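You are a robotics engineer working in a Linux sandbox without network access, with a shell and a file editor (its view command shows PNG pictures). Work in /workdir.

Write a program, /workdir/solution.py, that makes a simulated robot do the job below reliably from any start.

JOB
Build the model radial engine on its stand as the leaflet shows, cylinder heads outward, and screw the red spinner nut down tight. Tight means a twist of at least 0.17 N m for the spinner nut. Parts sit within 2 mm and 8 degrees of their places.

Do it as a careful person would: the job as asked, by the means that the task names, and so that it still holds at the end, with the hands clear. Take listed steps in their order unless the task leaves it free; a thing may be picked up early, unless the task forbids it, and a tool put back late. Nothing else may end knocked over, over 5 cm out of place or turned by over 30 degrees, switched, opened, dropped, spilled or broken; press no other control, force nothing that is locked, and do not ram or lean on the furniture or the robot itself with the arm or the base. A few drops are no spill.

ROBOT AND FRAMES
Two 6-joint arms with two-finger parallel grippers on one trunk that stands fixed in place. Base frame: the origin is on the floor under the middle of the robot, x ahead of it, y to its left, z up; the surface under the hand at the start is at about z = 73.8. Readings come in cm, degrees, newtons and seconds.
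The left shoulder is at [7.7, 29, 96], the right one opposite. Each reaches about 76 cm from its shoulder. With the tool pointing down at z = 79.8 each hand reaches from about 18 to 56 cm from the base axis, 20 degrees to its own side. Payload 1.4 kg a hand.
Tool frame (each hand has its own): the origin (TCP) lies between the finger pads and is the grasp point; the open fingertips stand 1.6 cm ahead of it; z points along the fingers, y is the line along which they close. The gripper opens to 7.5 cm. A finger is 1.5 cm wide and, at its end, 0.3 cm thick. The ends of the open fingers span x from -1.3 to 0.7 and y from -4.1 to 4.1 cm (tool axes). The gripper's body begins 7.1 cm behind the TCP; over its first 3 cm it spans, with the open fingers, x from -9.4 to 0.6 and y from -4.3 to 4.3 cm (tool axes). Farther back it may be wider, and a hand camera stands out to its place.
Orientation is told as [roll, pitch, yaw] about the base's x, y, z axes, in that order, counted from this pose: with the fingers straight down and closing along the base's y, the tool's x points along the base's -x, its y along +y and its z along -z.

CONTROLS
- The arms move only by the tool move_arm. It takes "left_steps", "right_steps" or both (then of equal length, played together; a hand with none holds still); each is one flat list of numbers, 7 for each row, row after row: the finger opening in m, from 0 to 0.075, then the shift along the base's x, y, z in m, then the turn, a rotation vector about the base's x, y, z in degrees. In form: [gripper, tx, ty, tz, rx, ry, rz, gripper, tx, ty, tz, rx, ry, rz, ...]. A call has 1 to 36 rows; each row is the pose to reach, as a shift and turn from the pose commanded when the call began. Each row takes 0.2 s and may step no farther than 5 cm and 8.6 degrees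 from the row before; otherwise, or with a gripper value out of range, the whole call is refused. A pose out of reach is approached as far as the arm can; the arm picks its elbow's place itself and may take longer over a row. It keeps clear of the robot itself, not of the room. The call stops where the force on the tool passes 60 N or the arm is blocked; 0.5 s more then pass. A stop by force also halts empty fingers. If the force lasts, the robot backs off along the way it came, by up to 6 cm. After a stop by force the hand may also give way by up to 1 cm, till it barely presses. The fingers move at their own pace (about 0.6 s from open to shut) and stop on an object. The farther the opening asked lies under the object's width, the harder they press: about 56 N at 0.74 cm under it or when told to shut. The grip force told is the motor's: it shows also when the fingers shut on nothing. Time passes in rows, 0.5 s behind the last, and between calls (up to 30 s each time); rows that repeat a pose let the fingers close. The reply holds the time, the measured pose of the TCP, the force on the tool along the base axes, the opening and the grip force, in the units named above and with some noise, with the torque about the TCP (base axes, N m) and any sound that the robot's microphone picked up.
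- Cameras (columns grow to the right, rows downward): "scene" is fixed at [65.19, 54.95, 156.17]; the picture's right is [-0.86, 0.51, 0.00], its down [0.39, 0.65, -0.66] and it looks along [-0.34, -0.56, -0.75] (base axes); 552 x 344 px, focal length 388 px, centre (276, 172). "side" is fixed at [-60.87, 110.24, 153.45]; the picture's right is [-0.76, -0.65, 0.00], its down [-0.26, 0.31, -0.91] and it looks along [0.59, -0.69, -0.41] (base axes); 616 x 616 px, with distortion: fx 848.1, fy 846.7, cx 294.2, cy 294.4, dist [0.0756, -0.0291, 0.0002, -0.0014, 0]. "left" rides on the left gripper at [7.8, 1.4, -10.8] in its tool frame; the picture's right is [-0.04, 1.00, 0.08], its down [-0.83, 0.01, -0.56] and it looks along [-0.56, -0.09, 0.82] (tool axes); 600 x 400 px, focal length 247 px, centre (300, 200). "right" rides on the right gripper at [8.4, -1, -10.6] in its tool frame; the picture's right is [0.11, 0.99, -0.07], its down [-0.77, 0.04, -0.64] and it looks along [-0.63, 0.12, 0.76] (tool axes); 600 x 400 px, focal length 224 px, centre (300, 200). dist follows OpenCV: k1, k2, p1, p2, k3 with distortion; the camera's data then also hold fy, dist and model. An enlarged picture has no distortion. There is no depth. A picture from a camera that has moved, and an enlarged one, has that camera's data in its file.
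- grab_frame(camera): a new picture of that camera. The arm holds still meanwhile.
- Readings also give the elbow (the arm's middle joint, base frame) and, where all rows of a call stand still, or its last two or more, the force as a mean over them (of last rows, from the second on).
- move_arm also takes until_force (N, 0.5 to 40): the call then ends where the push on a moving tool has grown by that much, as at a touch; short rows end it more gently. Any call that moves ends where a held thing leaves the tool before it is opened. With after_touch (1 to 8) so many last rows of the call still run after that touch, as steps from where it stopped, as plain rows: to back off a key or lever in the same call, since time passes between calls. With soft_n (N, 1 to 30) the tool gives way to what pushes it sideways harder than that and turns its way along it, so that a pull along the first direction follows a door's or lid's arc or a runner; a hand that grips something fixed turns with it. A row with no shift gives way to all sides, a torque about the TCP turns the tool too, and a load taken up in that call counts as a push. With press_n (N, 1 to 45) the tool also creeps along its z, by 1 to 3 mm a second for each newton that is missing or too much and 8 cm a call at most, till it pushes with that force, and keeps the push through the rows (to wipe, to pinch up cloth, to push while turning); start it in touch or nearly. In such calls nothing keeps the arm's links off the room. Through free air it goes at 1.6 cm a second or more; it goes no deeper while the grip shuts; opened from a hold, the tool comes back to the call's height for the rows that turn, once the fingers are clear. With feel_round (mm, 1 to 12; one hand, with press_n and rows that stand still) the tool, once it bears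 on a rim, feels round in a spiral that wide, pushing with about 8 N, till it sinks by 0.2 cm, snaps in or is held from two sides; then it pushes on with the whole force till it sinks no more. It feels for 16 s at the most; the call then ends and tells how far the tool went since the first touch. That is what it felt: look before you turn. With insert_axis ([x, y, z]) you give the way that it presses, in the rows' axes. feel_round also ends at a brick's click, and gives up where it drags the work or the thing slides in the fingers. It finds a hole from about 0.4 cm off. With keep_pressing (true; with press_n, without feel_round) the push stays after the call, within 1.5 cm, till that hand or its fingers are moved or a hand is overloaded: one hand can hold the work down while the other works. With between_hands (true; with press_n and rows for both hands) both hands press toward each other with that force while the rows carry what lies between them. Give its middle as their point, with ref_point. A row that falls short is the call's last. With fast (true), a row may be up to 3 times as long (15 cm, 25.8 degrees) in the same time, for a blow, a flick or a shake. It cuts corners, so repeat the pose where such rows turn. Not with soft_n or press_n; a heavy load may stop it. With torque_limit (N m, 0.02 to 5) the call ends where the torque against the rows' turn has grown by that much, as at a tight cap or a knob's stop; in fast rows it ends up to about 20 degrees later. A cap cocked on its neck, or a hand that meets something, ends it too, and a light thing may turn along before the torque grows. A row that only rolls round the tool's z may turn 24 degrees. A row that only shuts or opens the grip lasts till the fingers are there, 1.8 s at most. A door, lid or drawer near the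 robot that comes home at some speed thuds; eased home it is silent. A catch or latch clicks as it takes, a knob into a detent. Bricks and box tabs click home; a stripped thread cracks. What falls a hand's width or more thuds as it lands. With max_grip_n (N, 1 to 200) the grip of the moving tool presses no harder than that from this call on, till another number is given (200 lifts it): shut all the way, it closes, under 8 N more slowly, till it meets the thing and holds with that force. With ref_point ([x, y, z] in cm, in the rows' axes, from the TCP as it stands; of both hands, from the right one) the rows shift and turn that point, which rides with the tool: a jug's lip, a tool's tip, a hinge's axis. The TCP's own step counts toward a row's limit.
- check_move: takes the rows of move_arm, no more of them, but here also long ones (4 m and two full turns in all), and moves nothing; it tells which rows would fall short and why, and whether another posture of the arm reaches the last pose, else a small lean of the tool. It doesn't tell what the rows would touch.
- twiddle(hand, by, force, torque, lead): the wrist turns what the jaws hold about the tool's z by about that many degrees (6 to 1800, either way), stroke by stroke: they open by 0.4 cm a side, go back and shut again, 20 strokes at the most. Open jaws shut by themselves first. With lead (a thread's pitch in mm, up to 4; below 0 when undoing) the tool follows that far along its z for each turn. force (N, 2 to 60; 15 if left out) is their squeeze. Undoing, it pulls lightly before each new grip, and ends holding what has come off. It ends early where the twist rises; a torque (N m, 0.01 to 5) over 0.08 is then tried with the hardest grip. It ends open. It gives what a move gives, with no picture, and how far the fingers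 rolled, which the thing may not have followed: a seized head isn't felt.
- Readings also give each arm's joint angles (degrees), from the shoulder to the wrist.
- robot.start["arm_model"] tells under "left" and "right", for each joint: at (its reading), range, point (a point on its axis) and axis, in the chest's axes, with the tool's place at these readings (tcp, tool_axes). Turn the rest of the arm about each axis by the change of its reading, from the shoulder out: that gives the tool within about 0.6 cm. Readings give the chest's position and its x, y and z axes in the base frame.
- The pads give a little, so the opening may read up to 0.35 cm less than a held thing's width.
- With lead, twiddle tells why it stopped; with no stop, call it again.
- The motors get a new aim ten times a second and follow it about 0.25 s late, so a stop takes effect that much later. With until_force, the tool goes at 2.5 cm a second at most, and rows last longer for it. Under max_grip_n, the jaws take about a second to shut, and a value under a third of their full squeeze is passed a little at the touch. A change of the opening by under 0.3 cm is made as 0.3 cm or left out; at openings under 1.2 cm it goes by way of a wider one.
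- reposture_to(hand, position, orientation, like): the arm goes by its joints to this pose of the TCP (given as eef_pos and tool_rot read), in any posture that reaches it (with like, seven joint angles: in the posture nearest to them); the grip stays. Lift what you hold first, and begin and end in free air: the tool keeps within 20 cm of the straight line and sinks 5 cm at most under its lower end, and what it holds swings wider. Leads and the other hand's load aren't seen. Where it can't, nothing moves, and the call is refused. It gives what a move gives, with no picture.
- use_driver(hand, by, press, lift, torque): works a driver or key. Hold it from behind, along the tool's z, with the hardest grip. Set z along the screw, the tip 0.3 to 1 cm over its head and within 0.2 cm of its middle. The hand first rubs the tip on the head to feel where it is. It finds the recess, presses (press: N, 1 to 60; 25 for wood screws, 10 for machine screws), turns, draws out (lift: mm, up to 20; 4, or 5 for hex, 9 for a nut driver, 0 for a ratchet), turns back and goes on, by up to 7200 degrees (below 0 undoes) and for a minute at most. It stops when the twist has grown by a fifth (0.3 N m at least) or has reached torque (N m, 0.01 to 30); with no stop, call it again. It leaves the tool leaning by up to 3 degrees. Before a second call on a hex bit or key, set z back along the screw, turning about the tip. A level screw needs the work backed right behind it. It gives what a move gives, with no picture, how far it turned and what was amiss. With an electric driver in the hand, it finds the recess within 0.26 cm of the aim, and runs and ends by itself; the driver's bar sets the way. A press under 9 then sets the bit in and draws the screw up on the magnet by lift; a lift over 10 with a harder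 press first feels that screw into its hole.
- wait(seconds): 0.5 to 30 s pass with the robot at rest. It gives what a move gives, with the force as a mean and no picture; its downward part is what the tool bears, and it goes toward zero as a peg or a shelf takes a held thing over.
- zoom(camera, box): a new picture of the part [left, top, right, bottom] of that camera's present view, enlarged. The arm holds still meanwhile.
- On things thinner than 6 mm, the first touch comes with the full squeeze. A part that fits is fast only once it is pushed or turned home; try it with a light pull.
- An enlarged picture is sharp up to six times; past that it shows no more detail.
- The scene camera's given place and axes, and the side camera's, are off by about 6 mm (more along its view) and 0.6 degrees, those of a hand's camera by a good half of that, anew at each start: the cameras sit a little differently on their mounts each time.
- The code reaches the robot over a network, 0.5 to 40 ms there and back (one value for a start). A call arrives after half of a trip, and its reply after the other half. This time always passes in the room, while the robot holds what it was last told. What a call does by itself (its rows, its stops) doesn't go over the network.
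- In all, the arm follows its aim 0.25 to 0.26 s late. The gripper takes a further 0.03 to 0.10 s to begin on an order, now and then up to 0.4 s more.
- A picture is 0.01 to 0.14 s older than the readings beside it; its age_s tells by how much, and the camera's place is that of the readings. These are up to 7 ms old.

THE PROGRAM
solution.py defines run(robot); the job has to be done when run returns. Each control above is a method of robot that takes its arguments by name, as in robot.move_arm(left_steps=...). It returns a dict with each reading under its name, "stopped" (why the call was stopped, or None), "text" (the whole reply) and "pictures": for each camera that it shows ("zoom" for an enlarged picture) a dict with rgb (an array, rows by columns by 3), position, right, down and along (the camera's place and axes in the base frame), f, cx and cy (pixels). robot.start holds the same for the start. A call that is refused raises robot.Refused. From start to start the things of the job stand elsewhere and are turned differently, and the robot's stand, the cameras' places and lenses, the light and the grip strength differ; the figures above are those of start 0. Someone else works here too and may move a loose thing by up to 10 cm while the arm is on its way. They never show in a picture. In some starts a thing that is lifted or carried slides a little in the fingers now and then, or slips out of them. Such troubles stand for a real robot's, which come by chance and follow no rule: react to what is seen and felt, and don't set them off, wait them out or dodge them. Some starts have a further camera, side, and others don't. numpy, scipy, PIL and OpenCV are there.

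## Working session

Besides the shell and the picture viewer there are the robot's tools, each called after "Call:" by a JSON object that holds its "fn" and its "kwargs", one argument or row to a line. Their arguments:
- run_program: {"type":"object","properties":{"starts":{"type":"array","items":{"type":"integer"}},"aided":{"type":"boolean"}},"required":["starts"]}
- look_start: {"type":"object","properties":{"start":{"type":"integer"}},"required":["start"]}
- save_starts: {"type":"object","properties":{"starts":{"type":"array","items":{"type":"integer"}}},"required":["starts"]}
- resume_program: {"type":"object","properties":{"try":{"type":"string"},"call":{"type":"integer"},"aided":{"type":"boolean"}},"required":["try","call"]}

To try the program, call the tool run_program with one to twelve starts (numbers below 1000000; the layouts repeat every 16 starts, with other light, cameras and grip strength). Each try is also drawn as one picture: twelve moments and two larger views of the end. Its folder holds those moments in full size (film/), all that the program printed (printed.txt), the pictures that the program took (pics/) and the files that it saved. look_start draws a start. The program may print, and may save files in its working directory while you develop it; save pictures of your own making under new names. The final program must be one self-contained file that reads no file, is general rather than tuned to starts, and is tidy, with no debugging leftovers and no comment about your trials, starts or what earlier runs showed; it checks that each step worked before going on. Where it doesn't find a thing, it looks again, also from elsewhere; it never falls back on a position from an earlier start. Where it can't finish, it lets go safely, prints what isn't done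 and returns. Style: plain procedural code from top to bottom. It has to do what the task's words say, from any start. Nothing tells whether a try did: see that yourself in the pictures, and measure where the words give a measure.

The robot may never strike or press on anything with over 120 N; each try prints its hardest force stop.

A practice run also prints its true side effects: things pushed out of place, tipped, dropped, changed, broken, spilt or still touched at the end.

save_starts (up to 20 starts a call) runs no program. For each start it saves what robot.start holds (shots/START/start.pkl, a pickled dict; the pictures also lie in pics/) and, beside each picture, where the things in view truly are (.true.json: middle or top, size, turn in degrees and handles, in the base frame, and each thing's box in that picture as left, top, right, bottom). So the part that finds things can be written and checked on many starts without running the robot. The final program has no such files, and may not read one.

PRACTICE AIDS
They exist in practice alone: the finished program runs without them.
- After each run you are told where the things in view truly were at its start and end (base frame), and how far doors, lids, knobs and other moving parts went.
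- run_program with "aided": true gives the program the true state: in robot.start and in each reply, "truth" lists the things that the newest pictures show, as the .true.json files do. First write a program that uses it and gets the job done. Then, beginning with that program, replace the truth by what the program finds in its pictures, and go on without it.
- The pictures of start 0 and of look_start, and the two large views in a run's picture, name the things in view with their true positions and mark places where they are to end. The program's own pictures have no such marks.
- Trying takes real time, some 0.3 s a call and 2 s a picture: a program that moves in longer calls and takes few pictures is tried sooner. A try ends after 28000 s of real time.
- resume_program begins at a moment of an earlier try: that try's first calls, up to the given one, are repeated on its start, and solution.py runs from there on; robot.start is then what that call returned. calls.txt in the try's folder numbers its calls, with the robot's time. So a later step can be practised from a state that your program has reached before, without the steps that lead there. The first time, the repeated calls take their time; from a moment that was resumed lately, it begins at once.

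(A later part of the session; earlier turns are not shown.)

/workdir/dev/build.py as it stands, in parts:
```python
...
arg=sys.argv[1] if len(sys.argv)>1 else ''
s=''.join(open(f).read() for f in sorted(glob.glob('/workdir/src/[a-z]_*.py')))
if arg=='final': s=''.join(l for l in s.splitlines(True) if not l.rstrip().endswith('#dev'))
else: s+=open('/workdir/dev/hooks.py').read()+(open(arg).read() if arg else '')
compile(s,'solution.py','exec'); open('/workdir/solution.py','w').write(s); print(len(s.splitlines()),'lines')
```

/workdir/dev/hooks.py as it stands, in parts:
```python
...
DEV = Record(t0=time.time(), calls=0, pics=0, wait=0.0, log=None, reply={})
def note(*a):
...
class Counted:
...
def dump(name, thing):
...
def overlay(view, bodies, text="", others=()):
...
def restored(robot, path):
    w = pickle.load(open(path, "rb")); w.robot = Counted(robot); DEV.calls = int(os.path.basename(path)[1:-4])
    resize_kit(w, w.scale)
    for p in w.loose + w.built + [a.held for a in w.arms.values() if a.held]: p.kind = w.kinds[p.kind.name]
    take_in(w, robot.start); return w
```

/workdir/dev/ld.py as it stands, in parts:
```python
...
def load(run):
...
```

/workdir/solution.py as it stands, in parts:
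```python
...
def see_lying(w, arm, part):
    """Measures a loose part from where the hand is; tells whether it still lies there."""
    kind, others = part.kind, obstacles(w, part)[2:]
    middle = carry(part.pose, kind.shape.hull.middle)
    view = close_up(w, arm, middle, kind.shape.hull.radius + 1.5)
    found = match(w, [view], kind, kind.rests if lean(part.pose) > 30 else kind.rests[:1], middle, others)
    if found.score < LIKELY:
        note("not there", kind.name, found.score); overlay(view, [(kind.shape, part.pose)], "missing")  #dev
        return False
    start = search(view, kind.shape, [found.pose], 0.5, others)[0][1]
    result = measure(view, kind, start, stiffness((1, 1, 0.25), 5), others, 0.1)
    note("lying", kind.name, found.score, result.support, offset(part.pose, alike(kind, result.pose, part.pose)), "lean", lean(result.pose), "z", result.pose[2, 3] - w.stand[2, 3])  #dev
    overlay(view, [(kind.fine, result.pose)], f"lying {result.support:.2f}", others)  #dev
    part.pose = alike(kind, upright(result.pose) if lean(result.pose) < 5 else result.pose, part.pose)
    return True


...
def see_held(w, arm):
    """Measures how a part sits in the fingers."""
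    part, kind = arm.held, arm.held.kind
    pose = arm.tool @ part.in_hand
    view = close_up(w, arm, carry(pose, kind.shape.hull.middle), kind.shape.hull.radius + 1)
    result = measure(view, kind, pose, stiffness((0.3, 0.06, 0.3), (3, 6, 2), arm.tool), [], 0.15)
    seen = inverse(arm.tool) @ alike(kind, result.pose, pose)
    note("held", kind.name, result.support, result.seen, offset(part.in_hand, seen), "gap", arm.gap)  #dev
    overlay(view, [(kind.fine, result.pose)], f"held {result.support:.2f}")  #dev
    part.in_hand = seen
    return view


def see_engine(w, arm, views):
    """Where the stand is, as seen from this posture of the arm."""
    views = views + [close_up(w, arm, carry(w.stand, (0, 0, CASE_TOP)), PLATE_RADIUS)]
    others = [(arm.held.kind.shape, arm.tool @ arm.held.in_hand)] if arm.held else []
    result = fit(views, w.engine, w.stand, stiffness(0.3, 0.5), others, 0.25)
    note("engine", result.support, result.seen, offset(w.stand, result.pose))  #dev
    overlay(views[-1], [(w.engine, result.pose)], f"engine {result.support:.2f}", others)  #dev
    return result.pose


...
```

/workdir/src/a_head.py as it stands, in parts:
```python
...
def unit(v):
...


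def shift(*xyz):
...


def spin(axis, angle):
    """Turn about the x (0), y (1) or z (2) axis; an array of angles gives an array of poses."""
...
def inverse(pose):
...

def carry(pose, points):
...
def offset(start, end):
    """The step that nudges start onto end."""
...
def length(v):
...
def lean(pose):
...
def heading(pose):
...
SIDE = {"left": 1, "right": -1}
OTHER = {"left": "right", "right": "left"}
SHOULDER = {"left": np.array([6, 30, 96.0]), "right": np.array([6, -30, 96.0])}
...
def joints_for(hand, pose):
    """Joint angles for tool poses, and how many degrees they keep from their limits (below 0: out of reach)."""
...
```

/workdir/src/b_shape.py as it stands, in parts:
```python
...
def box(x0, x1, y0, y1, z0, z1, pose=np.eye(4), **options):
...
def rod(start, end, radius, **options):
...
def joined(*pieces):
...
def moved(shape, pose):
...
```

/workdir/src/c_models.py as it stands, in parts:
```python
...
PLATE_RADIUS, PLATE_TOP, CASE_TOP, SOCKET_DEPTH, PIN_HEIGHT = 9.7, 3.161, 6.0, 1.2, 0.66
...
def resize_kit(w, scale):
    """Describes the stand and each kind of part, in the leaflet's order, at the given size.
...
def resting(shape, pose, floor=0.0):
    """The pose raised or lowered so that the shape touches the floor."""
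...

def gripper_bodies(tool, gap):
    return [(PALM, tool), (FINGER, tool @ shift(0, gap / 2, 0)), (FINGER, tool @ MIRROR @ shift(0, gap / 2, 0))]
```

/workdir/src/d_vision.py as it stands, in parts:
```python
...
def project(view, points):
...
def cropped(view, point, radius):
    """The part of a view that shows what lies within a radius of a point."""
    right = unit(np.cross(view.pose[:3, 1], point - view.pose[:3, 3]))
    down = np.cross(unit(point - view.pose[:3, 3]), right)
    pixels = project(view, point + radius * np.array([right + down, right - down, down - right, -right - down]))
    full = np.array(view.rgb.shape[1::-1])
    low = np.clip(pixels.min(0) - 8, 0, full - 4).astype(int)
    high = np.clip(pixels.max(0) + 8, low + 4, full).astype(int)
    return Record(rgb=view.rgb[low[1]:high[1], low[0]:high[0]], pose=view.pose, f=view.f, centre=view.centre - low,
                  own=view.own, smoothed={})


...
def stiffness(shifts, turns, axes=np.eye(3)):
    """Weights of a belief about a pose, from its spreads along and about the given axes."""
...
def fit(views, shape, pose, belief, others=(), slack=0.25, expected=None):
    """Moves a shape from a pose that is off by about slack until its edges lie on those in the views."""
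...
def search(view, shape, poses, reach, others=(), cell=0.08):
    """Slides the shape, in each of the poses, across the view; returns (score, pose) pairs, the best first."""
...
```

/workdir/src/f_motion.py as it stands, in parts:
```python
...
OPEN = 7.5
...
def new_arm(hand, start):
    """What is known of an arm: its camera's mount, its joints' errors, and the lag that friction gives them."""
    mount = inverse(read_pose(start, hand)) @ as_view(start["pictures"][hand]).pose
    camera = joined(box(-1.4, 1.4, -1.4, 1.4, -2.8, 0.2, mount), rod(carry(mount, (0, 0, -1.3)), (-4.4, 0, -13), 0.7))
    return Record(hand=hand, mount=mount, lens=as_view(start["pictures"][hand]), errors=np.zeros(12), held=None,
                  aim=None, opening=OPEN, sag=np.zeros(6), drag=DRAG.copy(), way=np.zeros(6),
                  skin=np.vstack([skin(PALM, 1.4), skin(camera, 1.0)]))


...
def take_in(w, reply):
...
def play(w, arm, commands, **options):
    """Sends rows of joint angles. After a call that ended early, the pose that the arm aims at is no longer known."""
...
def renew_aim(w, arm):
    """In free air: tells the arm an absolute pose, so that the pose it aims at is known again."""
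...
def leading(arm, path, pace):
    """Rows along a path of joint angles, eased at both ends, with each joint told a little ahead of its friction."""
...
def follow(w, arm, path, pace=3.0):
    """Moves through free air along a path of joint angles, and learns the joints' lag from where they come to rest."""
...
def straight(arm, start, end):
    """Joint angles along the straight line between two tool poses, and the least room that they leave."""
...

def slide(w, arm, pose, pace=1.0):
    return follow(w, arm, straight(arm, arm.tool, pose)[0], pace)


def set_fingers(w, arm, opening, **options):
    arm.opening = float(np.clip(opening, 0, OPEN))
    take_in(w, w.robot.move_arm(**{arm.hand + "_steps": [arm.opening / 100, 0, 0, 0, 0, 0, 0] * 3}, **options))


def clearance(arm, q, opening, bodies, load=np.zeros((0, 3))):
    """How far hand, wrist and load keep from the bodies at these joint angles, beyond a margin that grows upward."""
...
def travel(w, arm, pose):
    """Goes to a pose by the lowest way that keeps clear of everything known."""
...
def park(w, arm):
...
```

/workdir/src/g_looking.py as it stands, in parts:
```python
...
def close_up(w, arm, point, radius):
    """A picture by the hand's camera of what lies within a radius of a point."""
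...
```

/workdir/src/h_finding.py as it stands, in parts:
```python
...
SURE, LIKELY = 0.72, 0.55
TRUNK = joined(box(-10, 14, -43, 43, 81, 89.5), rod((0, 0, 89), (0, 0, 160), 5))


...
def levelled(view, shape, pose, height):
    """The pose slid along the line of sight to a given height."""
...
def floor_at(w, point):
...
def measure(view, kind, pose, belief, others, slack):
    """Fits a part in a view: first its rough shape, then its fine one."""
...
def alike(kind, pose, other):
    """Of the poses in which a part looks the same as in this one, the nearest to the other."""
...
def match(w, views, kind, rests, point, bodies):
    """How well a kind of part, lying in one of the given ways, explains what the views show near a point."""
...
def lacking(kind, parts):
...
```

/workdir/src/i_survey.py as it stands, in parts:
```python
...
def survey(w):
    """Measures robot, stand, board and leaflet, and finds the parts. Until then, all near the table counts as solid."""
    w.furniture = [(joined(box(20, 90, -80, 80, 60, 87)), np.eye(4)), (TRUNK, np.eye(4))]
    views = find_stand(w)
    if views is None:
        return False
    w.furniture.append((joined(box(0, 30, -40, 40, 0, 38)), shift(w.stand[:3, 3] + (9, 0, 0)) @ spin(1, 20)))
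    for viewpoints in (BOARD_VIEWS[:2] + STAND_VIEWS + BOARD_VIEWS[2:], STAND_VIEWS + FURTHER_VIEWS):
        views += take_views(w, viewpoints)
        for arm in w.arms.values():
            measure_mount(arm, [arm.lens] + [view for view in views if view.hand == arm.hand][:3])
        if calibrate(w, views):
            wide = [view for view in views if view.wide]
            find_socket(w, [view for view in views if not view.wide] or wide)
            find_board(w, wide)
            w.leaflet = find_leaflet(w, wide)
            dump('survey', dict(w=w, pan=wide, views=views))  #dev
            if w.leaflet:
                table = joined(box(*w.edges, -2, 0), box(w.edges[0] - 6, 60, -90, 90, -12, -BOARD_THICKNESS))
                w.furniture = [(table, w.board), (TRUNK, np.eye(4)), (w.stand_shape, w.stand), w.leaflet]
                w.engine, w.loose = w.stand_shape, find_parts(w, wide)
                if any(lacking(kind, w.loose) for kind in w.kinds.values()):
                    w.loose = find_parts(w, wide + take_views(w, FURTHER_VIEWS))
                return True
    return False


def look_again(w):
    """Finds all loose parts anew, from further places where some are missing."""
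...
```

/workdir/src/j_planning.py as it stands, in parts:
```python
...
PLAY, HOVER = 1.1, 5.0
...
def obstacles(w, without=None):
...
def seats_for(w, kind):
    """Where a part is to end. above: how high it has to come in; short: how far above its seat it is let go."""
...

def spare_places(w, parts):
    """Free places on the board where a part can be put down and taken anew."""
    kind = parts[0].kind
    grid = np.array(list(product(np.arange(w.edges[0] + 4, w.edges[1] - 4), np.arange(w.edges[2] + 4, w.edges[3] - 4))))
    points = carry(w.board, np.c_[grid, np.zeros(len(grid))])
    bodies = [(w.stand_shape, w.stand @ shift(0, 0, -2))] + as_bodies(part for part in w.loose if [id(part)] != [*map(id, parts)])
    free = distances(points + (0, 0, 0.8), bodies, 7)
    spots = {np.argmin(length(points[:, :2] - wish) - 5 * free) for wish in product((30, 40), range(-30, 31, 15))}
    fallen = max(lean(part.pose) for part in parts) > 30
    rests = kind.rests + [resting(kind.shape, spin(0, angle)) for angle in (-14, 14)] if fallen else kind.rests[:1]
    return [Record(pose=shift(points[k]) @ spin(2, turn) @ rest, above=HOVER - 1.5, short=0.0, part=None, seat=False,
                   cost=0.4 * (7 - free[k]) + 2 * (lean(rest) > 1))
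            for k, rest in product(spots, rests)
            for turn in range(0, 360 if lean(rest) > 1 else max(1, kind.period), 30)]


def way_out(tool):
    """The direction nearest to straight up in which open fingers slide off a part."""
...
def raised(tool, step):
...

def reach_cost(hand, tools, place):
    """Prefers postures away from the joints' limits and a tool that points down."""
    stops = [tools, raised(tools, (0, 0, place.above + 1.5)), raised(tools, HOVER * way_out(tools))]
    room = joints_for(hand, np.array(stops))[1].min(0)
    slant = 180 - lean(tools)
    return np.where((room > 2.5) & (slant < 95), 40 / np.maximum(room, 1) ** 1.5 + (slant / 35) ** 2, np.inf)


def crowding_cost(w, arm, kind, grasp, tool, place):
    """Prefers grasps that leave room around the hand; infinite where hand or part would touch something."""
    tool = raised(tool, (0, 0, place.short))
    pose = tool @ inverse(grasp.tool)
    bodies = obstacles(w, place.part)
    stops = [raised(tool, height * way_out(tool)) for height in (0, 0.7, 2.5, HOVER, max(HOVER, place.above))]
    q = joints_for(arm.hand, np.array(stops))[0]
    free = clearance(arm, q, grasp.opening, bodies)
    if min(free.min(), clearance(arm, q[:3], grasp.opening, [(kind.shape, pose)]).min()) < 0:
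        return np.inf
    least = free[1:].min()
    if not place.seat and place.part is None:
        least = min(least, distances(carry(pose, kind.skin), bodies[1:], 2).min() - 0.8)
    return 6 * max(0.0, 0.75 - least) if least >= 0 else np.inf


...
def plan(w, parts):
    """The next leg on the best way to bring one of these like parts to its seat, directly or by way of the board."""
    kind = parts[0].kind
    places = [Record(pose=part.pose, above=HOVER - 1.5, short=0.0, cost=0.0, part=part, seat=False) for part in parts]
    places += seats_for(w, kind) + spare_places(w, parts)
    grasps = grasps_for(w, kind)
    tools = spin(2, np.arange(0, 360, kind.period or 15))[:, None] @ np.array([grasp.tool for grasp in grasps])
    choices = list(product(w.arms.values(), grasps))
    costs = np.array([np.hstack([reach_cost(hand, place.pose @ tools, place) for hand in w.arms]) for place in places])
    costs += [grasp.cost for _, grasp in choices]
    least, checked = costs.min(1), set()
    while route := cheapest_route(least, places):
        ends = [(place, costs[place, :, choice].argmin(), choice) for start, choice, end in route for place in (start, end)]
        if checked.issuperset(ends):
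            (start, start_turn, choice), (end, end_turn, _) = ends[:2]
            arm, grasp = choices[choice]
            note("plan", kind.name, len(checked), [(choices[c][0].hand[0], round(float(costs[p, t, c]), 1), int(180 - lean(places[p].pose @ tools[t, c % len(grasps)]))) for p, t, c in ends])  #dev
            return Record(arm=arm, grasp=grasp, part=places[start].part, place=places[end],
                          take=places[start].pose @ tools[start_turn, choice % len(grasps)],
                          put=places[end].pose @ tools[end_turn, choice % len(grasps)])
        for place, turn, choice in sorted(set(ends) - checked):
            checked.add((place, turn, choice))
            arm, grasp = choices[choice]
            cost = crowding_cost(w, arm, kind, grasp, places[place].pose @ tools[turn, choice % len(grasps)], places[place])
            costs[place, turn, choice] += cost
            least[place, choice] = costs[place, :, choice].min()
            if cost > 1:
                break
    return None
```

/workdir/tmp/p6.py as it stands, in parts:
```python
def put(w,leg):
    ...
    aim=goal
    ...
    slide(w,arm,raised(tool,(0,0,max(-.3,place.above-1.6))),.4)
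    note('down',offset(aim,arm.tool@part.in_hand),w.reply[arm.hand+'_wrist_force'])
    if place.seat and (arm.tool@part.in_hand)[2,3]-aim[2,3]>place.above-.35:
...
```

```bash
cd /workdir && python3 - <<'E'
import re
def sub(f,a,b,n=1):
    s=open(f).read(); assert a in s,(f,a); open(f,'w').write(s.replace(a,b,n))
sub('src/h_finding.py','TRUNK = joined(box(-10, 14, -43, 43, 81, 89.5), rod((0, 0, 89), (0, 0, 160), 5))\n','')
sub('src/c_models.py','''

def gripper_bodies''','''TRUNK = joined(box(-10, 16.9, -46, 46, 78.5, 93.3), rod((0, 0, 89), (0, 0, 160), 8),
               *[rod(shoulder - (0, 0, 7), shoulder + (0, 0, 5), 8) for shoulder in SHOULDER.values()])


def gripper_bodies''')
sub('src/d_vision.py','''    pixels = project(view, point + radius * np.array([right + down, right - down, down - right, -right - down]))
    full = np.array(view.rgb.shape[1::-1])
''','''    corners = point + radius * np.array([right + down, right - down, down - right, -right - down])
    full = np.array(view.rgb.shape[1::-1])
    ahead = carry(inverse(view.pose), corners)[:, 2].min() > 1
    pixels = project(view, corners) if ahead else np.array([(0, 0), full])
''')
sub('src/i_survey.py',"            dump('survey', dict(w=w, pan=wide, views=views))  #dev\n",'')
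sub('src/f_motion.py','''def slide(w, arm, pose, pace=1.0):
    return follow(w, arm, straight(arm, arm.tool, pose)[0], pace)
''','''def slide(w, arm, pose, pace=1.0):
    return follow(w, arm, straight(arm, arm.tool, pose)[0], pace)


def push(w, arm, poses, pace):
    """Moves through poses at which the tool may meet something; the soft joints then press it on lightly."""
    path = np.vstack([straight(arm, start, end)[0] for start, end in zip([arm.tool, *poses], poses)])
    return play(w, arm, leading(arm, path, pace))
''')
# planner: tabu and slack
sub('src/j_planning.py','''def reach_cost(hand, tools, place):
    """Prefers postures away from the joints' limits and a tool that points down."""
    stops = [tools, raised(tools, (0, 0, place.above + 1.5)), raised(tools, HOVER * way_out(tools))]
    room = joints_for(hand, np.array(stops))[1].min(0)
    slant = 180 - lean(tools)
    return np.where((room > 2.5) & (slant < 95), 40 / np.maximum(room, 1) ** 1.5 + (slant / 35) ** 2, np.inf)


def crowding_cost(w, arm, kind, grasp, tool, place):''','''def reach_cost(w, hand, tools, place, least=2.5):
    """Prefers postures away from the joints' limits, a tool that points down, and poses that haven't failed before."""
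    stops = [tools, raised(tools, (0, 0, place.above + 1.5)), raised(tools, HOVER * way_out(tools))]
    room = joints_for(hand, np.array(stops))[1].min(0)
    slant = 180 - lean(tools)
    cost = np.where((room > least) & (slant < 95), 40 / np.maximum(room, 1) ** 1.5 + (slant / 35) ** 2, np.inf)
    for failed in w.arms[hand].failed:
        cost += 4 * np.exp(-(((tools - failed) / (0.6, 0.6, 0.6, 3)) ** 2).sum((-1, -2)))
    return cost


def crowding_cost(w, arm, kind, grasp, tool, place, leeway=0.0):''')
sub('src/j_planning.py','''    free = clearance(arm, q, grasp.opening, bodies)
    if min(free.min(), clearance(arm, q[:3], grasp.opening, [(kind.shape, pose)]).min()) < 0:''','''    free = clearance(arm, q, grasp.opening, bodies) + leeway
    if min(free.min(), clearance(arm, q[:3], grasp.opening, [(kind.shape, pose)]).min() + 2 * leeway) < 0:''')
sub('src/j_planning.py','reach_cost(hand, place.pose @ tools, place)','reach_cost(w, hand, place.pose @ tools, place)')
sub('src/f_motion.py','aim=None, opening=OPEN,','aim=None, opening=OPEN, failed=[],')
open('src/j_planning.py','a').write('''

def replan(w, leg, seat_allowed):
    """Settles where the held part goes, now that it is known how it really sits in the fingers."""
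    arm, kind = leg.arm, leg.part.kind
    leg.grasp.tool = inverse(leg.part.in_hand)
    turns = spin(2, np.arange(0, 360, kind.period or 7.5))
    for find_places in (lambda: [leg.place], lambda: seats_for(w, kind), lambda: spare_places(w, [leg.part])):
        options, best = [], np.inf
        for place in find_places():
            if seat_allowed or not place.seat:
                tools = place.pose @ turns @ leg.grasp.tool
                costs = reach_cost(w, arm.hand, tools, place, 0.8) + length(offset(leg.put, tools)[:, 3:]) / 30
                options += [(cost + place.cost, tool, place) for cost, tool in zip(costs, tools)]
        for cost, tool, place in sorted(options, key=lambda option: option[0])[:150]:
            if cost < best and (cost := cost + crowding_cost(w, arm, kind, leg.grasp, tool, place, 0.3)) < best:
                best, leg.put, leg.place = cost, tool, place
        if best < np.inf:
            return True
    return False
''')
E
cat > src/k_handling.py <<'E'


# ---------------------------------------------------------------- close looks

def upright(pose):
    return shift(pose[:3, 3]) @ spin(2, heading(pose))


def look_at(w, arm, kind, pose, margin):
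    return close_up(w, arm, carry(pose, kind.shape.hull.middle), kind.shape.hull.radius + margin)


def see_lying(w, arm, part):
    """Measures a loose part from where the hand is; tells whether it still lies there."""
    kind, others = part.kind, obstacles(w, part)[2:]
    view = look_at(w, arm, kind, part.pose, 1.5)
    rests = kind.rests if lean(part.pose) > 30 else kind.rests[:1]
    found = match(w, [view], kind, rests, carry(part.pose, kind.shape.hull.middle), others)
    starts = [levelled(view, kind.shape, search(view, kind.shape, [pose], 1.0, others)[0][1], pose[2, 3])
              for pose in (part.pose, found.pose) if pose is not None]
    result = max([measure(view, kind, pose, stiffness((1, 1, 0.2), 5), others, 0.1) for pose in starts],
                 key=lambda one: one.support)
    note("lying", kind.name, found.score, result.support, offset(part.pose, alike(kind, result.pose, part.pose)), "lean", lean(result.pose), "z", result.pose[2, 3] - w.stand[2, 3])  #dev
    overlay(view, [(kind.fine, result.pose)], f"lying {result.support:.2f}", others)  #dev
    if result.support > LIKELY:
        part.pose = alike(kind, upright(result.pose) if lean(result.pose) < 5 else result.pose, part.pose)
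    return result.support > LIKELY


def see_held(w, arm):
    """Measures how a part sits in the fingers, in which it may have slid or turned; returns the picture."""
    part, kind, others = arm.held, arm.held.kind, [(w.engine, w.stand)]
    pose = arm.tool @ part.in_hand
    view = look_at(w, arm, kind, pose, 1)
    belief = stiffness((0.3, 0.06, 0.3), (3, 6, 2), arm.tool)
    results = [measure(view, kind, pose, belief, others, 0.12)]
    if results[0].support < part.support - 0.05:
        turned = arm.tool @ spin(1, np.arange(-24, 25, 4)) @ part.in_hand
        for _, start in search(view, kind.shape, turned, 1.2, others)[:3]:
            results.append(measure(view, kind, start, belief, others, 0.1))
    result = max(results, key=lambda one: one.support)
    seen = inverse(arm.tool) @ alike(kind, result.pose, pose)
    note("held", np.array([r.support for r in results]), int(result.seen), offset(part.in_hand, seen), "gap", arm.gap)  #dev
    overlay(view, [(kind.fine, result.pose)], f"held {result.support:.2f}", others)  #dev
    if result.support > 0.45:
        part.in_hand, part.support = seen, result.support
    return view


def see_seat(w, arm, view, seat, part_body):
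    """Where a seat on the engine is, as seen from this posture of the arm."""
    views = [view, close_up(w, arm, carry(w.stand, (0, 0, CASE_TOP)), PLATE_RADIUS)]
    result = fit(views, w.engine, w.stand, stiffness(0.3, 0.5), [part_body], 0.25)
    note("engine", result.support, int(result.seen), offset(w.stand, result.pose))  #dev
    overlay(views[-1], [(w.engine, result.pose)], f"engine {result.support:.2f}", [part_body])  #dev
    return result.pose @ inverse(w.stand) @ seat


def sits(view, kind, pose, seat):
    """Whether a measured pose is that of the seat; along the line of sight the measure is less sure."""
    miss = offset(seat, alike(kind, pose, seat))
    line = unit(carry(pose, kind.shape.hull.middle) - view.pose[:3, 3])
    along = miss[:3] @ line
    note("sits?", kind.name, miss, "along", along, "across", length(miss[:3] - along * line), "dist", length(pose[:3, 3] - view.pose[:3, 3]))  #dev
    return abs(along) < 0.45 and length(miss[:3] - along * line) < 0.2 and length(miss[3:]) < 6


# ---------------------------------------------------------------- taking parts up and putting them down

def still_holds(w, arm):
    if arm.held and arm.aim is None:
        set_fingers(w, arm, 0)
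    if arm.held and arm.gap < 0.45 * arm.held.width:
        note("LOST", arm.held.kind.name, arm.tool[:3, 3])  #dev
        arm.held = None
    return arm.held is not None


def let_go(w, arm, opening, height=HOVER):
    set_fingers(w, arm, opening)
    arm.held = None
    slide(w, arm, raised(arm.tool, height * way_out(arm.tool)))


def forget(w, part):
    w.loose = [other for other in w.loose if other is not part]


def pick(w, leg):
    """Looks at the part from above, grips it and lifts it; tells whether it is in the hand."""
    arm, part, grasp = leg.arm, leg.part, leg.grasp
    park(w, w.arms[OTHER[arm.hand]])
    arm.opening = grasp.opening
    hold = inverse(part.pose) @ leg.take
    if not travel(w, arm, raised(leg.take, HOVER * way_out(leg.take))):
        arm.failed.append(leg.take)
        return False
    if not see_lying(w, arm, part):
        forget(w, part)
        arm.failed.append(leg.take)
        return False
    tool, place = part.pose @ hold, lying_place(part)
    if (length(offset(leg.take, tool) / np.repeat((2, 20), 3)) > 1
            or reach_cost(w, arm.hand, tool, place, 0.8) + crowding_cost(w, arm, part.kind, grasp, tool, place, 0.3) == np.inf):
        note("REPLAN pick")  #dev
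        return False
    leg.take = tool
    arrived = slide(w, arm, raised(tool, 2.5 * way_out(tool))) and slide(w, arm, tool)
    note("at", offset(tool, arm.tool))  #dev
    if arrived and length(offset(tool, arm.tool)[:3]) < 0.45:
        set_fingers(w, arm, 0)
    note("shut", arm.gap, grasp.width, offset(tool, arm.tool))  #dev
    if not -0.6 < arm.gap - grasp.width < 0.25:
        note("BAD GRIP")  #dev
        let_go(w, arm, grasp.opening)
        arm.failed.append(tool)
        return False
    forget(w, part)
    arm.held, part.width, part.support = part, grasp.width, 1.0
    part.in_hand = inverse(arm.tool) @ tool @ inverse(grasp.tool)
    part.in_hand[1, 3] = inverse(grasp.tool)[1, 3]
    slide(w, arm, raised(tool, (0, 0, place.above)))
    if still_holds(w, arm):
        see_held(w, arm)
    return still_holds(w, arm)


def bring(w, leg, seat_allowed):
    """Carries the held part to just above where it goes."""
    arm, part = leg.arm, leg.part
    for _ in range(4):
        if not still_holds(w, arm) or not replan(w, leg, seat_allowed):
            return False
        if not travel(w, arm, raised(leg.put, (0, 0, leg.place.above + 1.2))):
            arm.failed.append(leg.put)
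        elif still_holds(w, arm):
            leg.view = see_held(w, arm)
            if length(offset(inverse(leg.grasp.tool), part.in_hand) / np.repeat((0.35, 4), 3)) < 1:
                return True
    return False


def insert(w, leg):
    """Lines the held part up with its seat and lowers it; where it lands beside the seat, lifts it and tries anew."""
    arm, part, place, view = leg.arm, leg.part, leg.place, leg.view
    goal = leg.put @ inverse(leg.grasp.tool)
    aside, scatter = np.zeros(3), np.random.default_rng(0)
    seat = see_seat(w, arm, view, goal, (part.kind.shape, arm.tool @ part.in_hand))
    for attempt in range(12):
        slide(w, arm, seat @ shift(0, 0, place.above + 0.45) @ inverse(part.in_hand))
        if arm.aim is None:
            renew_aim(w, arm)
        if not still_holds(w, arm):
            return False
        seat = see_seat(w, arm, see_held(w, arm), goal, (part.kind.shape, arm.tool @ part.in_hand))
        note("rel", offset(seat, arm.tool @ part.in_hand))  #dev
        tool = shift(aside) @ seat @ inverse(part.in_hand)
        entered = max(place.above - 1.7, place.short - 0.3)
        push(w, arm, [raised(tool, (0, 0, height)) for height in (place.above + 0.3, entered)], 0.3)
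        miss = offset(seat, arm.tool @ part.in_hand)
        note("down", attempt, miss, w.reply[arm.hand + "_wrist_force"])  #dev
        if entered > place.short and miss[2] < entered + 0.35:
            push(w, arm, [raised(tool, (0, 0, place.short - 0.3))], 0.8)
            note("down2", offset(seat, arm.tool @ part.in_hand), w.reply[arm.hand + "_wrist_force"])  #dev
        if not still_holds(w, arm):
            return False
        view = see_held(w, arm)
        seat = see_seat(w, arm, view, goal, (part.kind.shape, arm.tool @ part.in_hand))
        miss = offset(seat, arm.tool @ part.in_hand)
        if sits(view, part.kind, arm.tool @ part.in_hand, seat @ shift(0, 0, np.clip(miss[2], 0, place.short))):
            return True
        aside = np.clip(0.7 * aside - 0.4 * miss[:3] + scatter.normal(0, 0.015 * attempt, 3), -0.3, 0.3) * (1, 1, 0)
    slide(w, arm, raised(leg.put, (0, 0, place.above + 1.2)))
    return False


def put(w, leg):
    """Seats the held part, or sets it down on the board where that is the plan or the seat can't be had."""
    arm, part, kind = leg.arm, leg.part, leg.part.kind
    brought = bring(w, leg, True)
    if brought and leg.place.seat and not insert(w, leg):
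        arm.failed.append(leg.put)
        brought = bring(w, leg, False)
    if not still_holds(w, arm):
        return False
    if not brought:
        note("PUT BACK")  #dev
        pose = resting(kind.shape, leg.take @ part.in_hand, floor_at(w, leg.take[:3, 3]))
        leg.put, leg.grasp.tool, leg.place = pose @ inverse(part.in_hand), inverse(part.in_hand), lying_place(part)
        travel(w, arm, raised(leg.put, (0, 0, leg.place.above)))
    part.pose = leg.put @ inverse(leg.grasp.tool)
    if not leg.place.seat:
        push(w, arm, [shift(0, 0, height) @ part.pose @ inverse(part.in_hand) for height in (1, -0.2)], 0.7)
        let_go(w, arm, leg.grasp.opening)
        w.loose.append(part)
        return brought
    let_go(w, arm, leg.grasp.opening, max(HOVER, leg.place.above + 1))
    view = look_at(w, arm, kind, part.pose, 1.5)
    seat, others = see_seat(w, arm, view, part.pose, (kind.shape, part.pose)), [(w.engine, w.stand)]
    result = max([measure(view, kind, pose, stiffness(0.3, 4), others, 0.1)
                  for pose in (seat, search(view, kind.shape, [seat], 1.2, others)[0][1])], key=lambda one: one.support)
    overlay(view, [(kind.fine, result.pose)], f"released {result.support:.2f}", others)  #dev
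    note("RELEASED", result.support)  #dev
    if result.support > LIKELY and sits(view, kind, result.pose, seat):
        w.built.append(part)
        w.engine = joined(w.engine, moved(kind.shape, inverse(w.stand) @ part.pose))
        return True
    if result.support > LIKELY:
        part.pose = part.pose @ inverse(seat) @ result.pose
        w.loose.append(part)
    return False
E
python3 - <<'E'
def sub(f,a,b,n=1):
    s=open(f).read(); assert a in s,(f,a); open(f,'w').write(s.replace(a,b,n))
sub('/workdir/src/j_planning.py','''    places = [Record(pose=part.pose, above=HOVER - 1.5, short=0.0, cost=0.0, part=part, seat=False) for part in parts]
    places += seats_for(w, kind) + spare_places(w, parts)''','''    places = [lying_place(part) for part in parts] + seats_for(w, kind) + spare_places(w, parts)''')
sub('/workdir/src/j_planning.py','''def spare_places''','''def lying_place(part):
    return Record(pose=part.pose, above=HOVER - 1.5, short=0.0, cost=0.0, part=part, seat=False)


def spare_places''')
E
cat > dev/sub.py <<'E'
def sub(f,a,b,n=1):
    import glob
    f=glob.glob('/workdir/src/'+f+'_*.py')[0] if len(f)==1 else f
    s=open(f).read(); assert a in s,(f,a); open(f,'w').write(s.replace(a,b,n))
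E
cat > tmp/p8.py <<'E'

def run(robot):
    import glob
    if robot.start['t']>1:
        st=robot.start['left_eef_pos']+robot.start['right_eef_pos']+[robot.start['t']]
        def d(f):
            r=pickle.load(open(f[:-4]+'.key','rb')) if os.path.exists(f[:-4]+'.key') else pickle.load(open(f,'rb')).reply
            return length(np.subtract(r['left_eef_pos']+r['right_eef_pos']+[r['t']],st))
        f=min(glob.glob('/workdir/runs/*/w[0-9]*.pkl'),key=d); w=restored(robot,f); note(f,d(f))
        for a in w.arms.values(): a.failed=getattr(a,'failed',[])
    else:
        robot=Counted(robot); w=Record(robot=robot,arms={h:new_arm(h,robot.start) for h in SIDE},built=[],loose=[]); resize_kit(w,1); take_in(w,robot.start); survey(w)
    for kind in list(w.kinds.values())[:-1]:
        fails=0
        while lacking(kind,w.built) and fails<4:
            checkpoint(w)
            if lacking(kind,w.built+w.loose): note('LOOK AGAIN'); look_again(w)
            parts=[p for p in w.loose if p.kind is kind]
            leg=plan(w,parts) if parts else None
            fails+=not(leg and pick(w,leg) and put(w,leg))
        if lacking(kind,w.built): break
    checkpoint(w); print('built',len(w.built),'calls',DEV.calls,'wait',DEV.wait,'cpu',time.process_time())
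E
cat >> dev/hooks.py <<'E'
def checkpoint(w):
    kinds, shape = w.kinds, w.stand_shape
    parts = w.loose + w.built
    light = Record(**{**vars(w), "kinds": None, "stand_shape": None, "reply": {k: v for k, v in w.reply.items() if k != "pictures"},
                      "loose": [Record(**{**vars(p), "kind": Record(name=p.kind.name)}) for p in w.loose], "built": [Record(**{**vars(p), "kind": Record(name=p.kind.name)}) for p in w.built],
                      "engine": None, "furniture": w.furniture[:1]})
    dump(f"w{DEV.calls}", light); pickle.dump(light.reply, open(f"w{DEV.calls}.key", "wb"))
    note("==== checkpoint", DEV.calls, "built", len(w.built))
E
python3 - <<'E'
import sys; sys.path.insert(0,'/workdir/dev')
from sub import sub
sub('/workdir/dev/hooks.py',"    take_in(w, robot.start); return w","""    w.furniture = [w.furniture[0], (TRUNK, np.eye(4)), (w.stand_shape, w.stand), w.leaflet]
    w.engine = joined(w.stand_shape, *[moved(p.kind.shape, inverse(w.stand) @ p.pose) for p in w.built])
    take_in(w, robot.start); return w""")
E
python3 dev/build.py tmp/p8.py; df -h /workdir | tail -1; du -sh runs
```

```text
1630 lines
/dev/vda        252G  4.6G   77G   6% /
2.0G	runs
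```

Call:
{"fn": "resume_program", "kwargs": {
  "try": "015_start0",
  "call": 73,
  "aided": true
}}

```text
start 0: the program ran to its end; ended at 797 s after 586 calls; force stops 0; side effects: none; picture: runs/019_start0/film.png
truly, at the start (base frame, cm): engine stand middle [47.3, -0.6, 77.5], turned -83.0 degrees; model crankshaft middle [45.9, 31.8, 79.3], turned -119.0 degrees; finned cylinder middle [41.4, -35.3, 76.1], turned 159.0 degrees; finned cylinder middle [54.9, -18.3, 76.1], turned -152.0 degrees; finned cylinder middle [43.2, -16.3, 76.1], turned 165.0 degrees; finned cylinder middle [31.5, 25.2, 76.1], turned -41.0 degrees; finned cylinder middle [30.2, -1.3, 76.1], turned -71.0 degrees; finned cylinder middle [49.7, 23.4, 76.1], turned 39.0 degrees; finned cylinder middle [38.6, 34.5, 76.1], turned -8.0 degrees; finned cylinder middle [50.1, -33.8, 76.1], turned 26.0 degrees; finned cylinder middle [56.1, 22.3, 76.1], turned -132.0 degrees; ignition ring middle [61.1, -29.2, 75.2], turned 143.0 degrees; large brass gear middle [49.3, -44.3, 74.9], turned 165.0 degrees; gear cover middle [25.4, 11.7, 75.2], turned 156.0 degrees; small steel gear middle [44.2, -24.0, 75.2], turned 95.0 degrees; nose case middle [34.9, -35.7, 75.4], turned 102.0 degrees
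truly, at the end (base frame, cm): engine stand middle [47.3, -0.7, 77.5], turned -83.0 degrees; model crankshaft middle [47.3, -0.6, 83.8], turned -173.0 degrees; finned cylinder middle [40.8, 0.9, 78.9], turned 167.0 degrees; finned cylinder middle [44.6, -6.9, 78.9], turned -114.0 degrees; finned cylinder middle [49.2, -7.1, 78.9], turned -73.0 degrees; finned cylinder middle [53.0, -4.3, 78.9], turned -33.0 degrees; finned cylinder middle [43.3, 4.8, 78.9], turned 126.0 degrees; finned cylinder middle [41.3, -3.7, 78.9], turned -153.0 degrees; finned cylinder middle [51.9, 4.2, 78.9], turned 47.0 degrees; finned cylinder middle [54.0, 0.1, 78.9], turned 7.0 degrees; finned cylinder middle [47.7, 6.0, 78.9], turned 87.0 degrees; ignition ring middle [47.4, -0.8, 80.8], turned 179.0 degrees; large brass gear middle [47.3, -0.7, 81.0], turned -94.0 degrees; gear cover middle [47.3, -0.6, 82.2], turned -120.0 degrees; small steel gear middle [47.3, -0.6, 83.4], turned 161.0 degrees; nose case middle [47.3, -0.6, 84.6], turned -149.0 degrees
built 17 calls 659 wait 1137.3320252895355 cpu 66.436603167
```

```bash
cd /workdir && grep -E "sits|RELEASED|plan|down |LOST|BAD|REPLAN|tight|STOP|SOUND|AGAIN" runs/019_start0/log.txt | cut -c1-150 | awk '{$1="";print}' | head -120
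```

```text
 11s c73 p0] plan crankshaft 2 [('l', 0.5, 22), ('l', 1.0, 22)]
 28s c87 p6] down 0 [-0.01 -0.05 0.11 0.09 -0.2 -0.26] [1.2, -0.7, 5.0]
 29s c89 p8] sits? crankshaft [ 0.01 0.02 0.24 -0.74 -1.08 -0.77] along -0.12 across 0.21 dist 16.55
 34s c93 p10] down 1 [ 0.04 -0.06 0.06 0.02 -0. -0.15] [0.9, -1.8, 6.4]
 34s c95 p12] sits? crankshaft [ 0. 0.04 0.24 -0.73 -0.91 -0.8 ] along -0.14 across 0.2 dist 16.53
 39s c99 p14] down 2 [-0.03 -0.01 0.13 0.15 0.37 0.04] [2.7, -2.1, 5.1]
 40s c101 p16] sits? crankshaft [ 0.01 -0.02 0.15 0.37 0.5 0.33] along -0.06 across 0.14 dist 16.63
 43s c105 p18] RELEASED 0.85
 43s c105 p18] sits? crankshaft [-0.02 0.03 0.28 -0.33 -0.41 -0.27] along -0.22 across 0.17 dist 20.19
 43s c105 p18] plan cylinder 2 [('r', 0.9, 30), ('r', 1.4, 30)]
 45s c106 p18] STOPPED None [('left hand out of reach, approached as far as the arm can', 'row 20 (row 20: joint 4 at its end (1 is at the shoulder)
 63s c120 p24] down 0 [ 0. 0.04 0.47 -0.04 0.1 -0.01] [0.5, 0.2, 5.2]
 64s c122 p26] sits? cylinder [ 0.02 0.06 0.48 -0.14 -0.07 0.02] along -0.15 across 0.46 dist 14.24
 68s c126 p28] down 1 [-0.02 -0.01 0.12 0.19 0.15 0.19] [-0.1, 0.0, 1.1]
 69s c128 p30] sits? cylinder [-0.05 0. 0.15 1.17 0.14 0.44] along -0.1 across 0.13 dist 14.21
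 73s c132 p32] RELEASED 0.8
 73s c132 p32] sits? cylinder [-0.12 0.01 0.12 1.41 0.33 0.25] along -0.16 across 0.05 dist 17.0
 73s c132 p32] plan cylinder 28 [('r', 2.3, 21), ('r', 1.6, 20)]
 73s c132 p32] tight travel -0.05
 95s c146 p38] down 0 [ 0.05 0.01 0.08 -0.03 -0.31 -0.17] [0.9, -1.0, 2.0]
 96s c148 p40] sits? cylinder [ 0.01 0.02 0.09 0.16 -0.27 -0.21] along -0.06 across 0.07 dist 15.38
 99s c152 p42] RELEASED 0.83
 99s c152 p42] sits? cylinder [-0.03 -0.05 0.07 -0.92 0.58 -0.26] along -0.08 across 0.05 dist 19.32
 100s c152 p42] plan cylinder 2 [('l', 0.3, 16), ('l', 1.3, 16)]
 121s c168 p48] down 0 [-0.02 -0.02 0.09 -0.16 0.02 0.03] [0.3, -0.3, 2.4]
 123s c170 p50] sits? cylinder [-0.08 -0.09 0.11 -0.34 0.07 -0.13] along -0.16 across 0.04 dist 14.39
 126s c174 p52] RELEASED 0.83
 126s c174 p52] sits? cylinder [-0.04 -0.03 0.06 0.9 0.4 -0.18] along -0.08 across 0.01 dist 18.14
 126s c174 p52] plan cylinder 12 [('r', 0.6, 23), ('r', 0.7, 23)]
 152s c190 p58] down 0 [ 0.07 -0.08 0.02 0.03 0.02 -0.13] [1.3, 0.0, 3.1]
 153s c192 p60] sits? cylinder [ 0.03 -0.03 0.08 0.17 0.01 -0.05] along -0.07 across 0.06 dist 16.17
 157s c196 p62] RELEASED 0.79
 157s c196 p62] sits? cylinder [-0.02 -0.03 0.05 -0.38 0.84 0.13] along -0.06 across 0.04 dist 19.11
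 157s c196 p62] plan cylinder 2 [('l', 0.9, 22), ('l', 0.8, 22)]
 184s c213 p68] down 0 [ 0.01 0.02 0.05 -0.18 0. 0.25] [-0.5, 1.1, 3.6]
 185s c215 p70] sits? cylinder [0.05 0.07 0.11 0.08 0.13 0.35] along -0.12 across 0.07 dist 16.01
 188s c219 p72] RELEASED 0.78
 188s c219 p72] sits? cylinder [-0.05 0. 0.05 0.12 1.18 0.78] along -0.03 across 0.07 dist 19.09
 188s c219 p72] plan cylinder 10 [('r', 0.3, 14), ('r', 0.4, 14)]
 215s c235 p78] down 0 [ 0.3 -0.01 2.05 0.28 -1.1 -0.07] [-2.9, -2.0, 10.8]
 216s c237 p80] sits? cylinder [ 0.34 0. 2.17 0.41 -1.44 0.06] along -0.92 across 1.99 dist 16.43
 223s c241 p82] down 1 [-0.23 0.18 0.57 0.1 0.15 0.37] [0.9, 1.1, 8.9]
 224s c243 p84] sits? cylinder [-0.28 0.19 0.69 0.29 0.19 0.65] along -0.65 across 0.42 dist 16.42
 230s c247 p86] down 2 [ 0.19 0.01 0.58 0.21 -0.31 0.06] [-0.9, -0.7, 6.2]
 231s c249 p88] sits? cylinder [ 0.2 -0.01 0.67 0.19 -0.43 -0.04] along -0.22 across 0.66 dist 16.43
 237s c253 p90] down 3 [-0.03 0.08 0.08 0.07 -0.14 -0.08] [0.8, 1.5, 5.9]
 238s c255 p92] sits? cylinder [-0.05 0.06 0.14 -0.04 -0.07 -0.08] along -0.12 across 0.09 dist 16.43
 242s c259 p94] RELEASED 0.79
 242s c259 p94] sits? cylinder [-0.03 0.04 0.11 0.94 0.27 0.02] along -0.1 across 0.06 dist 19.42
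 242s c259 p94] plan cylinder 12 [('r', 0.6, 23), ('r', 1.1, 23)]
 266s c275 p100] down 0 [ 0.17 0.09 0.55 0.42 -0.43 -0.22] [0.7, 0.5, 3.9]
 267s c277 p102] sits? cylinder [ 0.14 0.14 0.63 0.48 -0.48 -0.16] along -0.28 across 0.6 dist 16.3
 274s c281 p104] down 1 [-0.02 0.04 0.05 0.38 -0.23 -0.12] [2.8, 2.8, 4.7]
 275s c283 p106] sits? cylinder [-0.09 0.05 0.06 0.39 0.05 -0.19] along -0.12 across 0.03 dist 16.31
 279s c287 p108] RELEASED 0.77
 279s c287 p108] sits? cylinder [-0.07 0.05 0.05 0.82 -0.17 -0.05] along -0.09 across 0.02 dist 19.3
 279s c287 p108] plan cylinder 4 [('r', 0.6, 14), ('r', 0.4, 14)]
 297s c301 p114] down 0 [-0.06 -0.07 0. -0.23 0.22 -0. ] [0.0, -0.4, 3.8]
 298s c303 p116] sits? cylinder [-0.07 -0.11 0.09 0.08 1.41 -0.36] along -0.15 across 0.03 dist 16.47
 301s c307 p118] RELEASED 0.8
 301s c307 p118] sits? cylinder [-0.03 -0.06 0.04 0.24 0.57 -0.35] along -0.07 across 0.02 dist 19.9
 301s c307 p118] plan cylinder 2 [('l', 0.7, 0), ('l', 0.8, 0)]
 326s c325 p124] down 0 [ 0.06 -0. 0.08 -0.07 -0.16 0.24] [0.9, -1.6, 4.2]
 327s c327 p126] sits? cylinder [ 0.06 0.01 0.1 -0.11 -0.12 0.3 ] along -0.12 across 0.01 dist 14.73
 330s c331 p128] RELEASED 0.83
 330s c331 p128] sits? cylinder [0.03 0.01 0.07 0.53 0.35 0.33] along -0.07 across 0.0 dist 19.14
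 330s c331 p128] plan brass gear 2 [('r', 0.3, 11), ('r', 1.0, 22)]
 355s c349 p134] down 0 [-0.07 -0.17 6.25 -0.25 0.29 0.11] [-0.2, 0.2, 0.7]
 364s c352 p136] sits? brass gear [-0.05 -0.12 0.24 -0.6 -0.24 -0. ] along -0.22 across 0.15 dist 15.22
 374s c356 p138] RELEASED 0.67
 374s c356 p138] sits? brass gear [-0.03 -0.11 0.27 0. -0.32 -0. ] along -0.27 across 0.11 dist 21.09
 374s c356 p138] plan ignition ring 42 [('r', 1.0, 22), ('r', 1.6, 22)]
 396s c370 p144] down 0 [-0.01 -0.07 6.34 -0.18 -0.16 -0.11] [0.6, -0.2, 2.0]
 404s c373 p146] sits? ignition ring [ 0.09 -0.05 0.27 -0.42 -0.03 -0. ] along -0.28 across 0.05 dist 15.99
 413s c377 p148] RELEASED 0.87
 413s c377 p148] sits? ignition ring [ 0.09 -0.11 0.24 1. -0.17 0. ] along -0.26 across 0.1 dist 25.79
 413s c377 p148] plan gear cover 45 [('l', 0.4, 13), ('l', 1.7, 29)]
 439s c393 p154] down 0 [0.1 0.01 5.29 0.06 0.02 0.31] [-0.5, -0.1, 1.4]
 448s c396 p156] sits? gear cover [ 0.04 -0.02 0.3 0.17 -0.5 0. ] along -0.29 across 0.07 dist 15.22
 453s c400 p158] RELEASED 0.84
 453s c400 p158] sits? gear cover [ 0.03 -0.02 0.19 0.83 -1.08 -0. ] along -0.19 across 0.05 dist 22.76
 453s c400 p158] plan steel gear 2 [('r', 0.5, 22), ('r', 1.0, 22)]
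 479s c415 p164] down 0 [-0. -0.08 3.96 -0.03 0.05 0.09] [0.3, 1.1, 1.3]
 493s c418 p166] sits? steel gear [ 0.03 -0.03 0.15 -0.8 0.18 0.01] along -0.08 across 0.14 dist 15.28
 500s c422 p168] RELEASED 0.65
 500s c422 p168] sits? steel gear [ 0. -0.05 0.19 0.45 -0.52 -0. ] along -0.16 across 0.11 dist 19.24
 500s c422 p168] plan nose case 2 [('r', 0.6, 22), ('r', 1.0, 22)]
 529s c438 p174] down 0 [-0.09 0.05 2.92 0.13 0.03 0.07] [-0.1, -0.6, 2.4]
 541s c441 p176] sits? nose case [ 0.03 0.04 0.21 0.12 -0.25 -0. ] along -0.07 across 0.21 dist 15.33
 558s c445 p178] down 1 [-0.04 -0.03 2.83 -0.18 -0.25 0.1 ] [0.6, 0.2, 1.1]
 569s c448 p180] sits? nose case [ 0. 0.02 0.22 0.32 -0.1 0. ] along -0.1 across 0.2 dist 15.33
 575s c452 p182] RELEASED 0.85
 575s c452 p182] sits? nose case [-0.03 -0.02 0.22 0.21 -0.22 -0. ] along -0.17 across 0.13 dist 18.63
 575s c452 p182] plan spacer 2 [('l', 0.9, 30), ('l', 1.0, 29)]
 606s c468 p188] down 0 [-0. -0.05 1.53 0.05 0.33 0.3 ] [-0.8, -1.4, 1.0]
 618s c471 p190] sits? spacer [ 0.07 -0.05 0.23 0.27 0.34 -0.01] along -0.04 across 0.24 dist 14.84
 638s c475 p192] down 1 [-0.14 -0.02 1.43 0.08 -0.17 0.33] [0.3, 0.5, 2.2]
 649s c478 p194] sits? spacer [-0.02 -0.05 0.22 -0.06 -0.39 0. ] along -0.08 across 0.21 dist 14.84
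 672s c482 p196] down 2 [ 0.04 -0.06 1.8 -0.11 -0.31 0.1 ] [0.1, 0.8, 1.9]
 682s c485 p198] sits? spacer [ 0.02 -0.05 0.22 0.14 -0.29 0. ] along -0.07 across 0.22 dist 14.83
 702s c489 p200] down 3 [ 0.16 0.08 1.91 0.02 -0.5 -0.11] [-0.7, 0.0, 1.1]
 704s c491 p202] sits? spacer [ 0.16 0.09 1.91 0.15 -0.61 0.01] along -0.85 across 1.72 dist 14.87
 719s c495 p204] down 4 [-0.05 -0.09 1.8 0.22 -0.45 0.08] [0.0, 0.3, 1.1]
 730s c498 p206] sits? spacer [ 0.03 -0.05 0.23 0.02 -0.47 0. ] along -0.06 across 0.23 dist 14.84
 751s c502 p208] down 5 [-0.15 -0.22 1.9 -0.24 -0.24 0.04] [-0.1, 1.6, 0.8]
 752s c504 p210] sits? spacer [-0.08 -0.21 1.9 -0.12 -0.09 0. ] along -0.81 across 1.73 dist 14.87
 765s c508 p212] down 6 [ 0.11 0.1 1.95 -0.25 -0.57 0.59] [-0.3, -0.4, 1.1]
 766s c510 p214] sits? spacer [ 0.09 0.09 1.99 -0.04 -0.96 0.01] along -0.92 across 1.77 dist 14.86
 778s c514 p216] down 7 [ 0.01 -0.01 1.93 -0.08 -0.43 0.35] [-0.1, -0.2, 2.9]
 779s c516 p218] sits? spacer [ 0.04 0.03 1.93 0.03 -0.42 0.01] along -0.9 across 1.71 dist 14.86
 790s c520 p220] down 8 [ 0.09 -0.05 2.16 -0.12 -0.16 -0.15] [-1.0, 0.3, 2.3]
 791s c522 p222] sits? spacer [ 0.12 -0.05 2.19 0.17 -0.34 0. ] along -0.93 across 1.98 dist 14.86
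 805s c526 p224] down 9 [ 0.19 -0.04 2.08 -0.22 -0.73 0.25] [0.9, 0.0, 1.9]
 806s c528 p226] sits? spacer [ 0.23 0.03 2.09 -0.2 -0.67 0.01] along -0.84 across 1.93 dist 14.86
 819s c532 p228] down 10 [-0.05 -0.17 1.92 -0.09 -0.18 0.02] [0.0, 0.6, 1.9]
 820s c534 p230] sits? spacer [-0.02 -0.16 1.9 0.16 0.13 -0. ] along -0.81 across 1.73 dist 14.86
 832s c538 p232] down 11 [-0.09 -0.1 1.83 -0.31 -0.41 0.27] [0.7, -0.4, 2.0]
 846s c541 p234] sits? spacer [-0.11 -0.1 0.22 0.16 -0.7 0.01] along -0.11 across 0.25 dist 14.84
 862s c547 p235] plan spacer 2 [('l', 0.4, 14), ('l', 1.8, 14)]
 886s c562 p241] down 0 [-0.02 -0.05 1.41 0.24 0.05 0.16] [-0.1, 0.8, 0.9]
```

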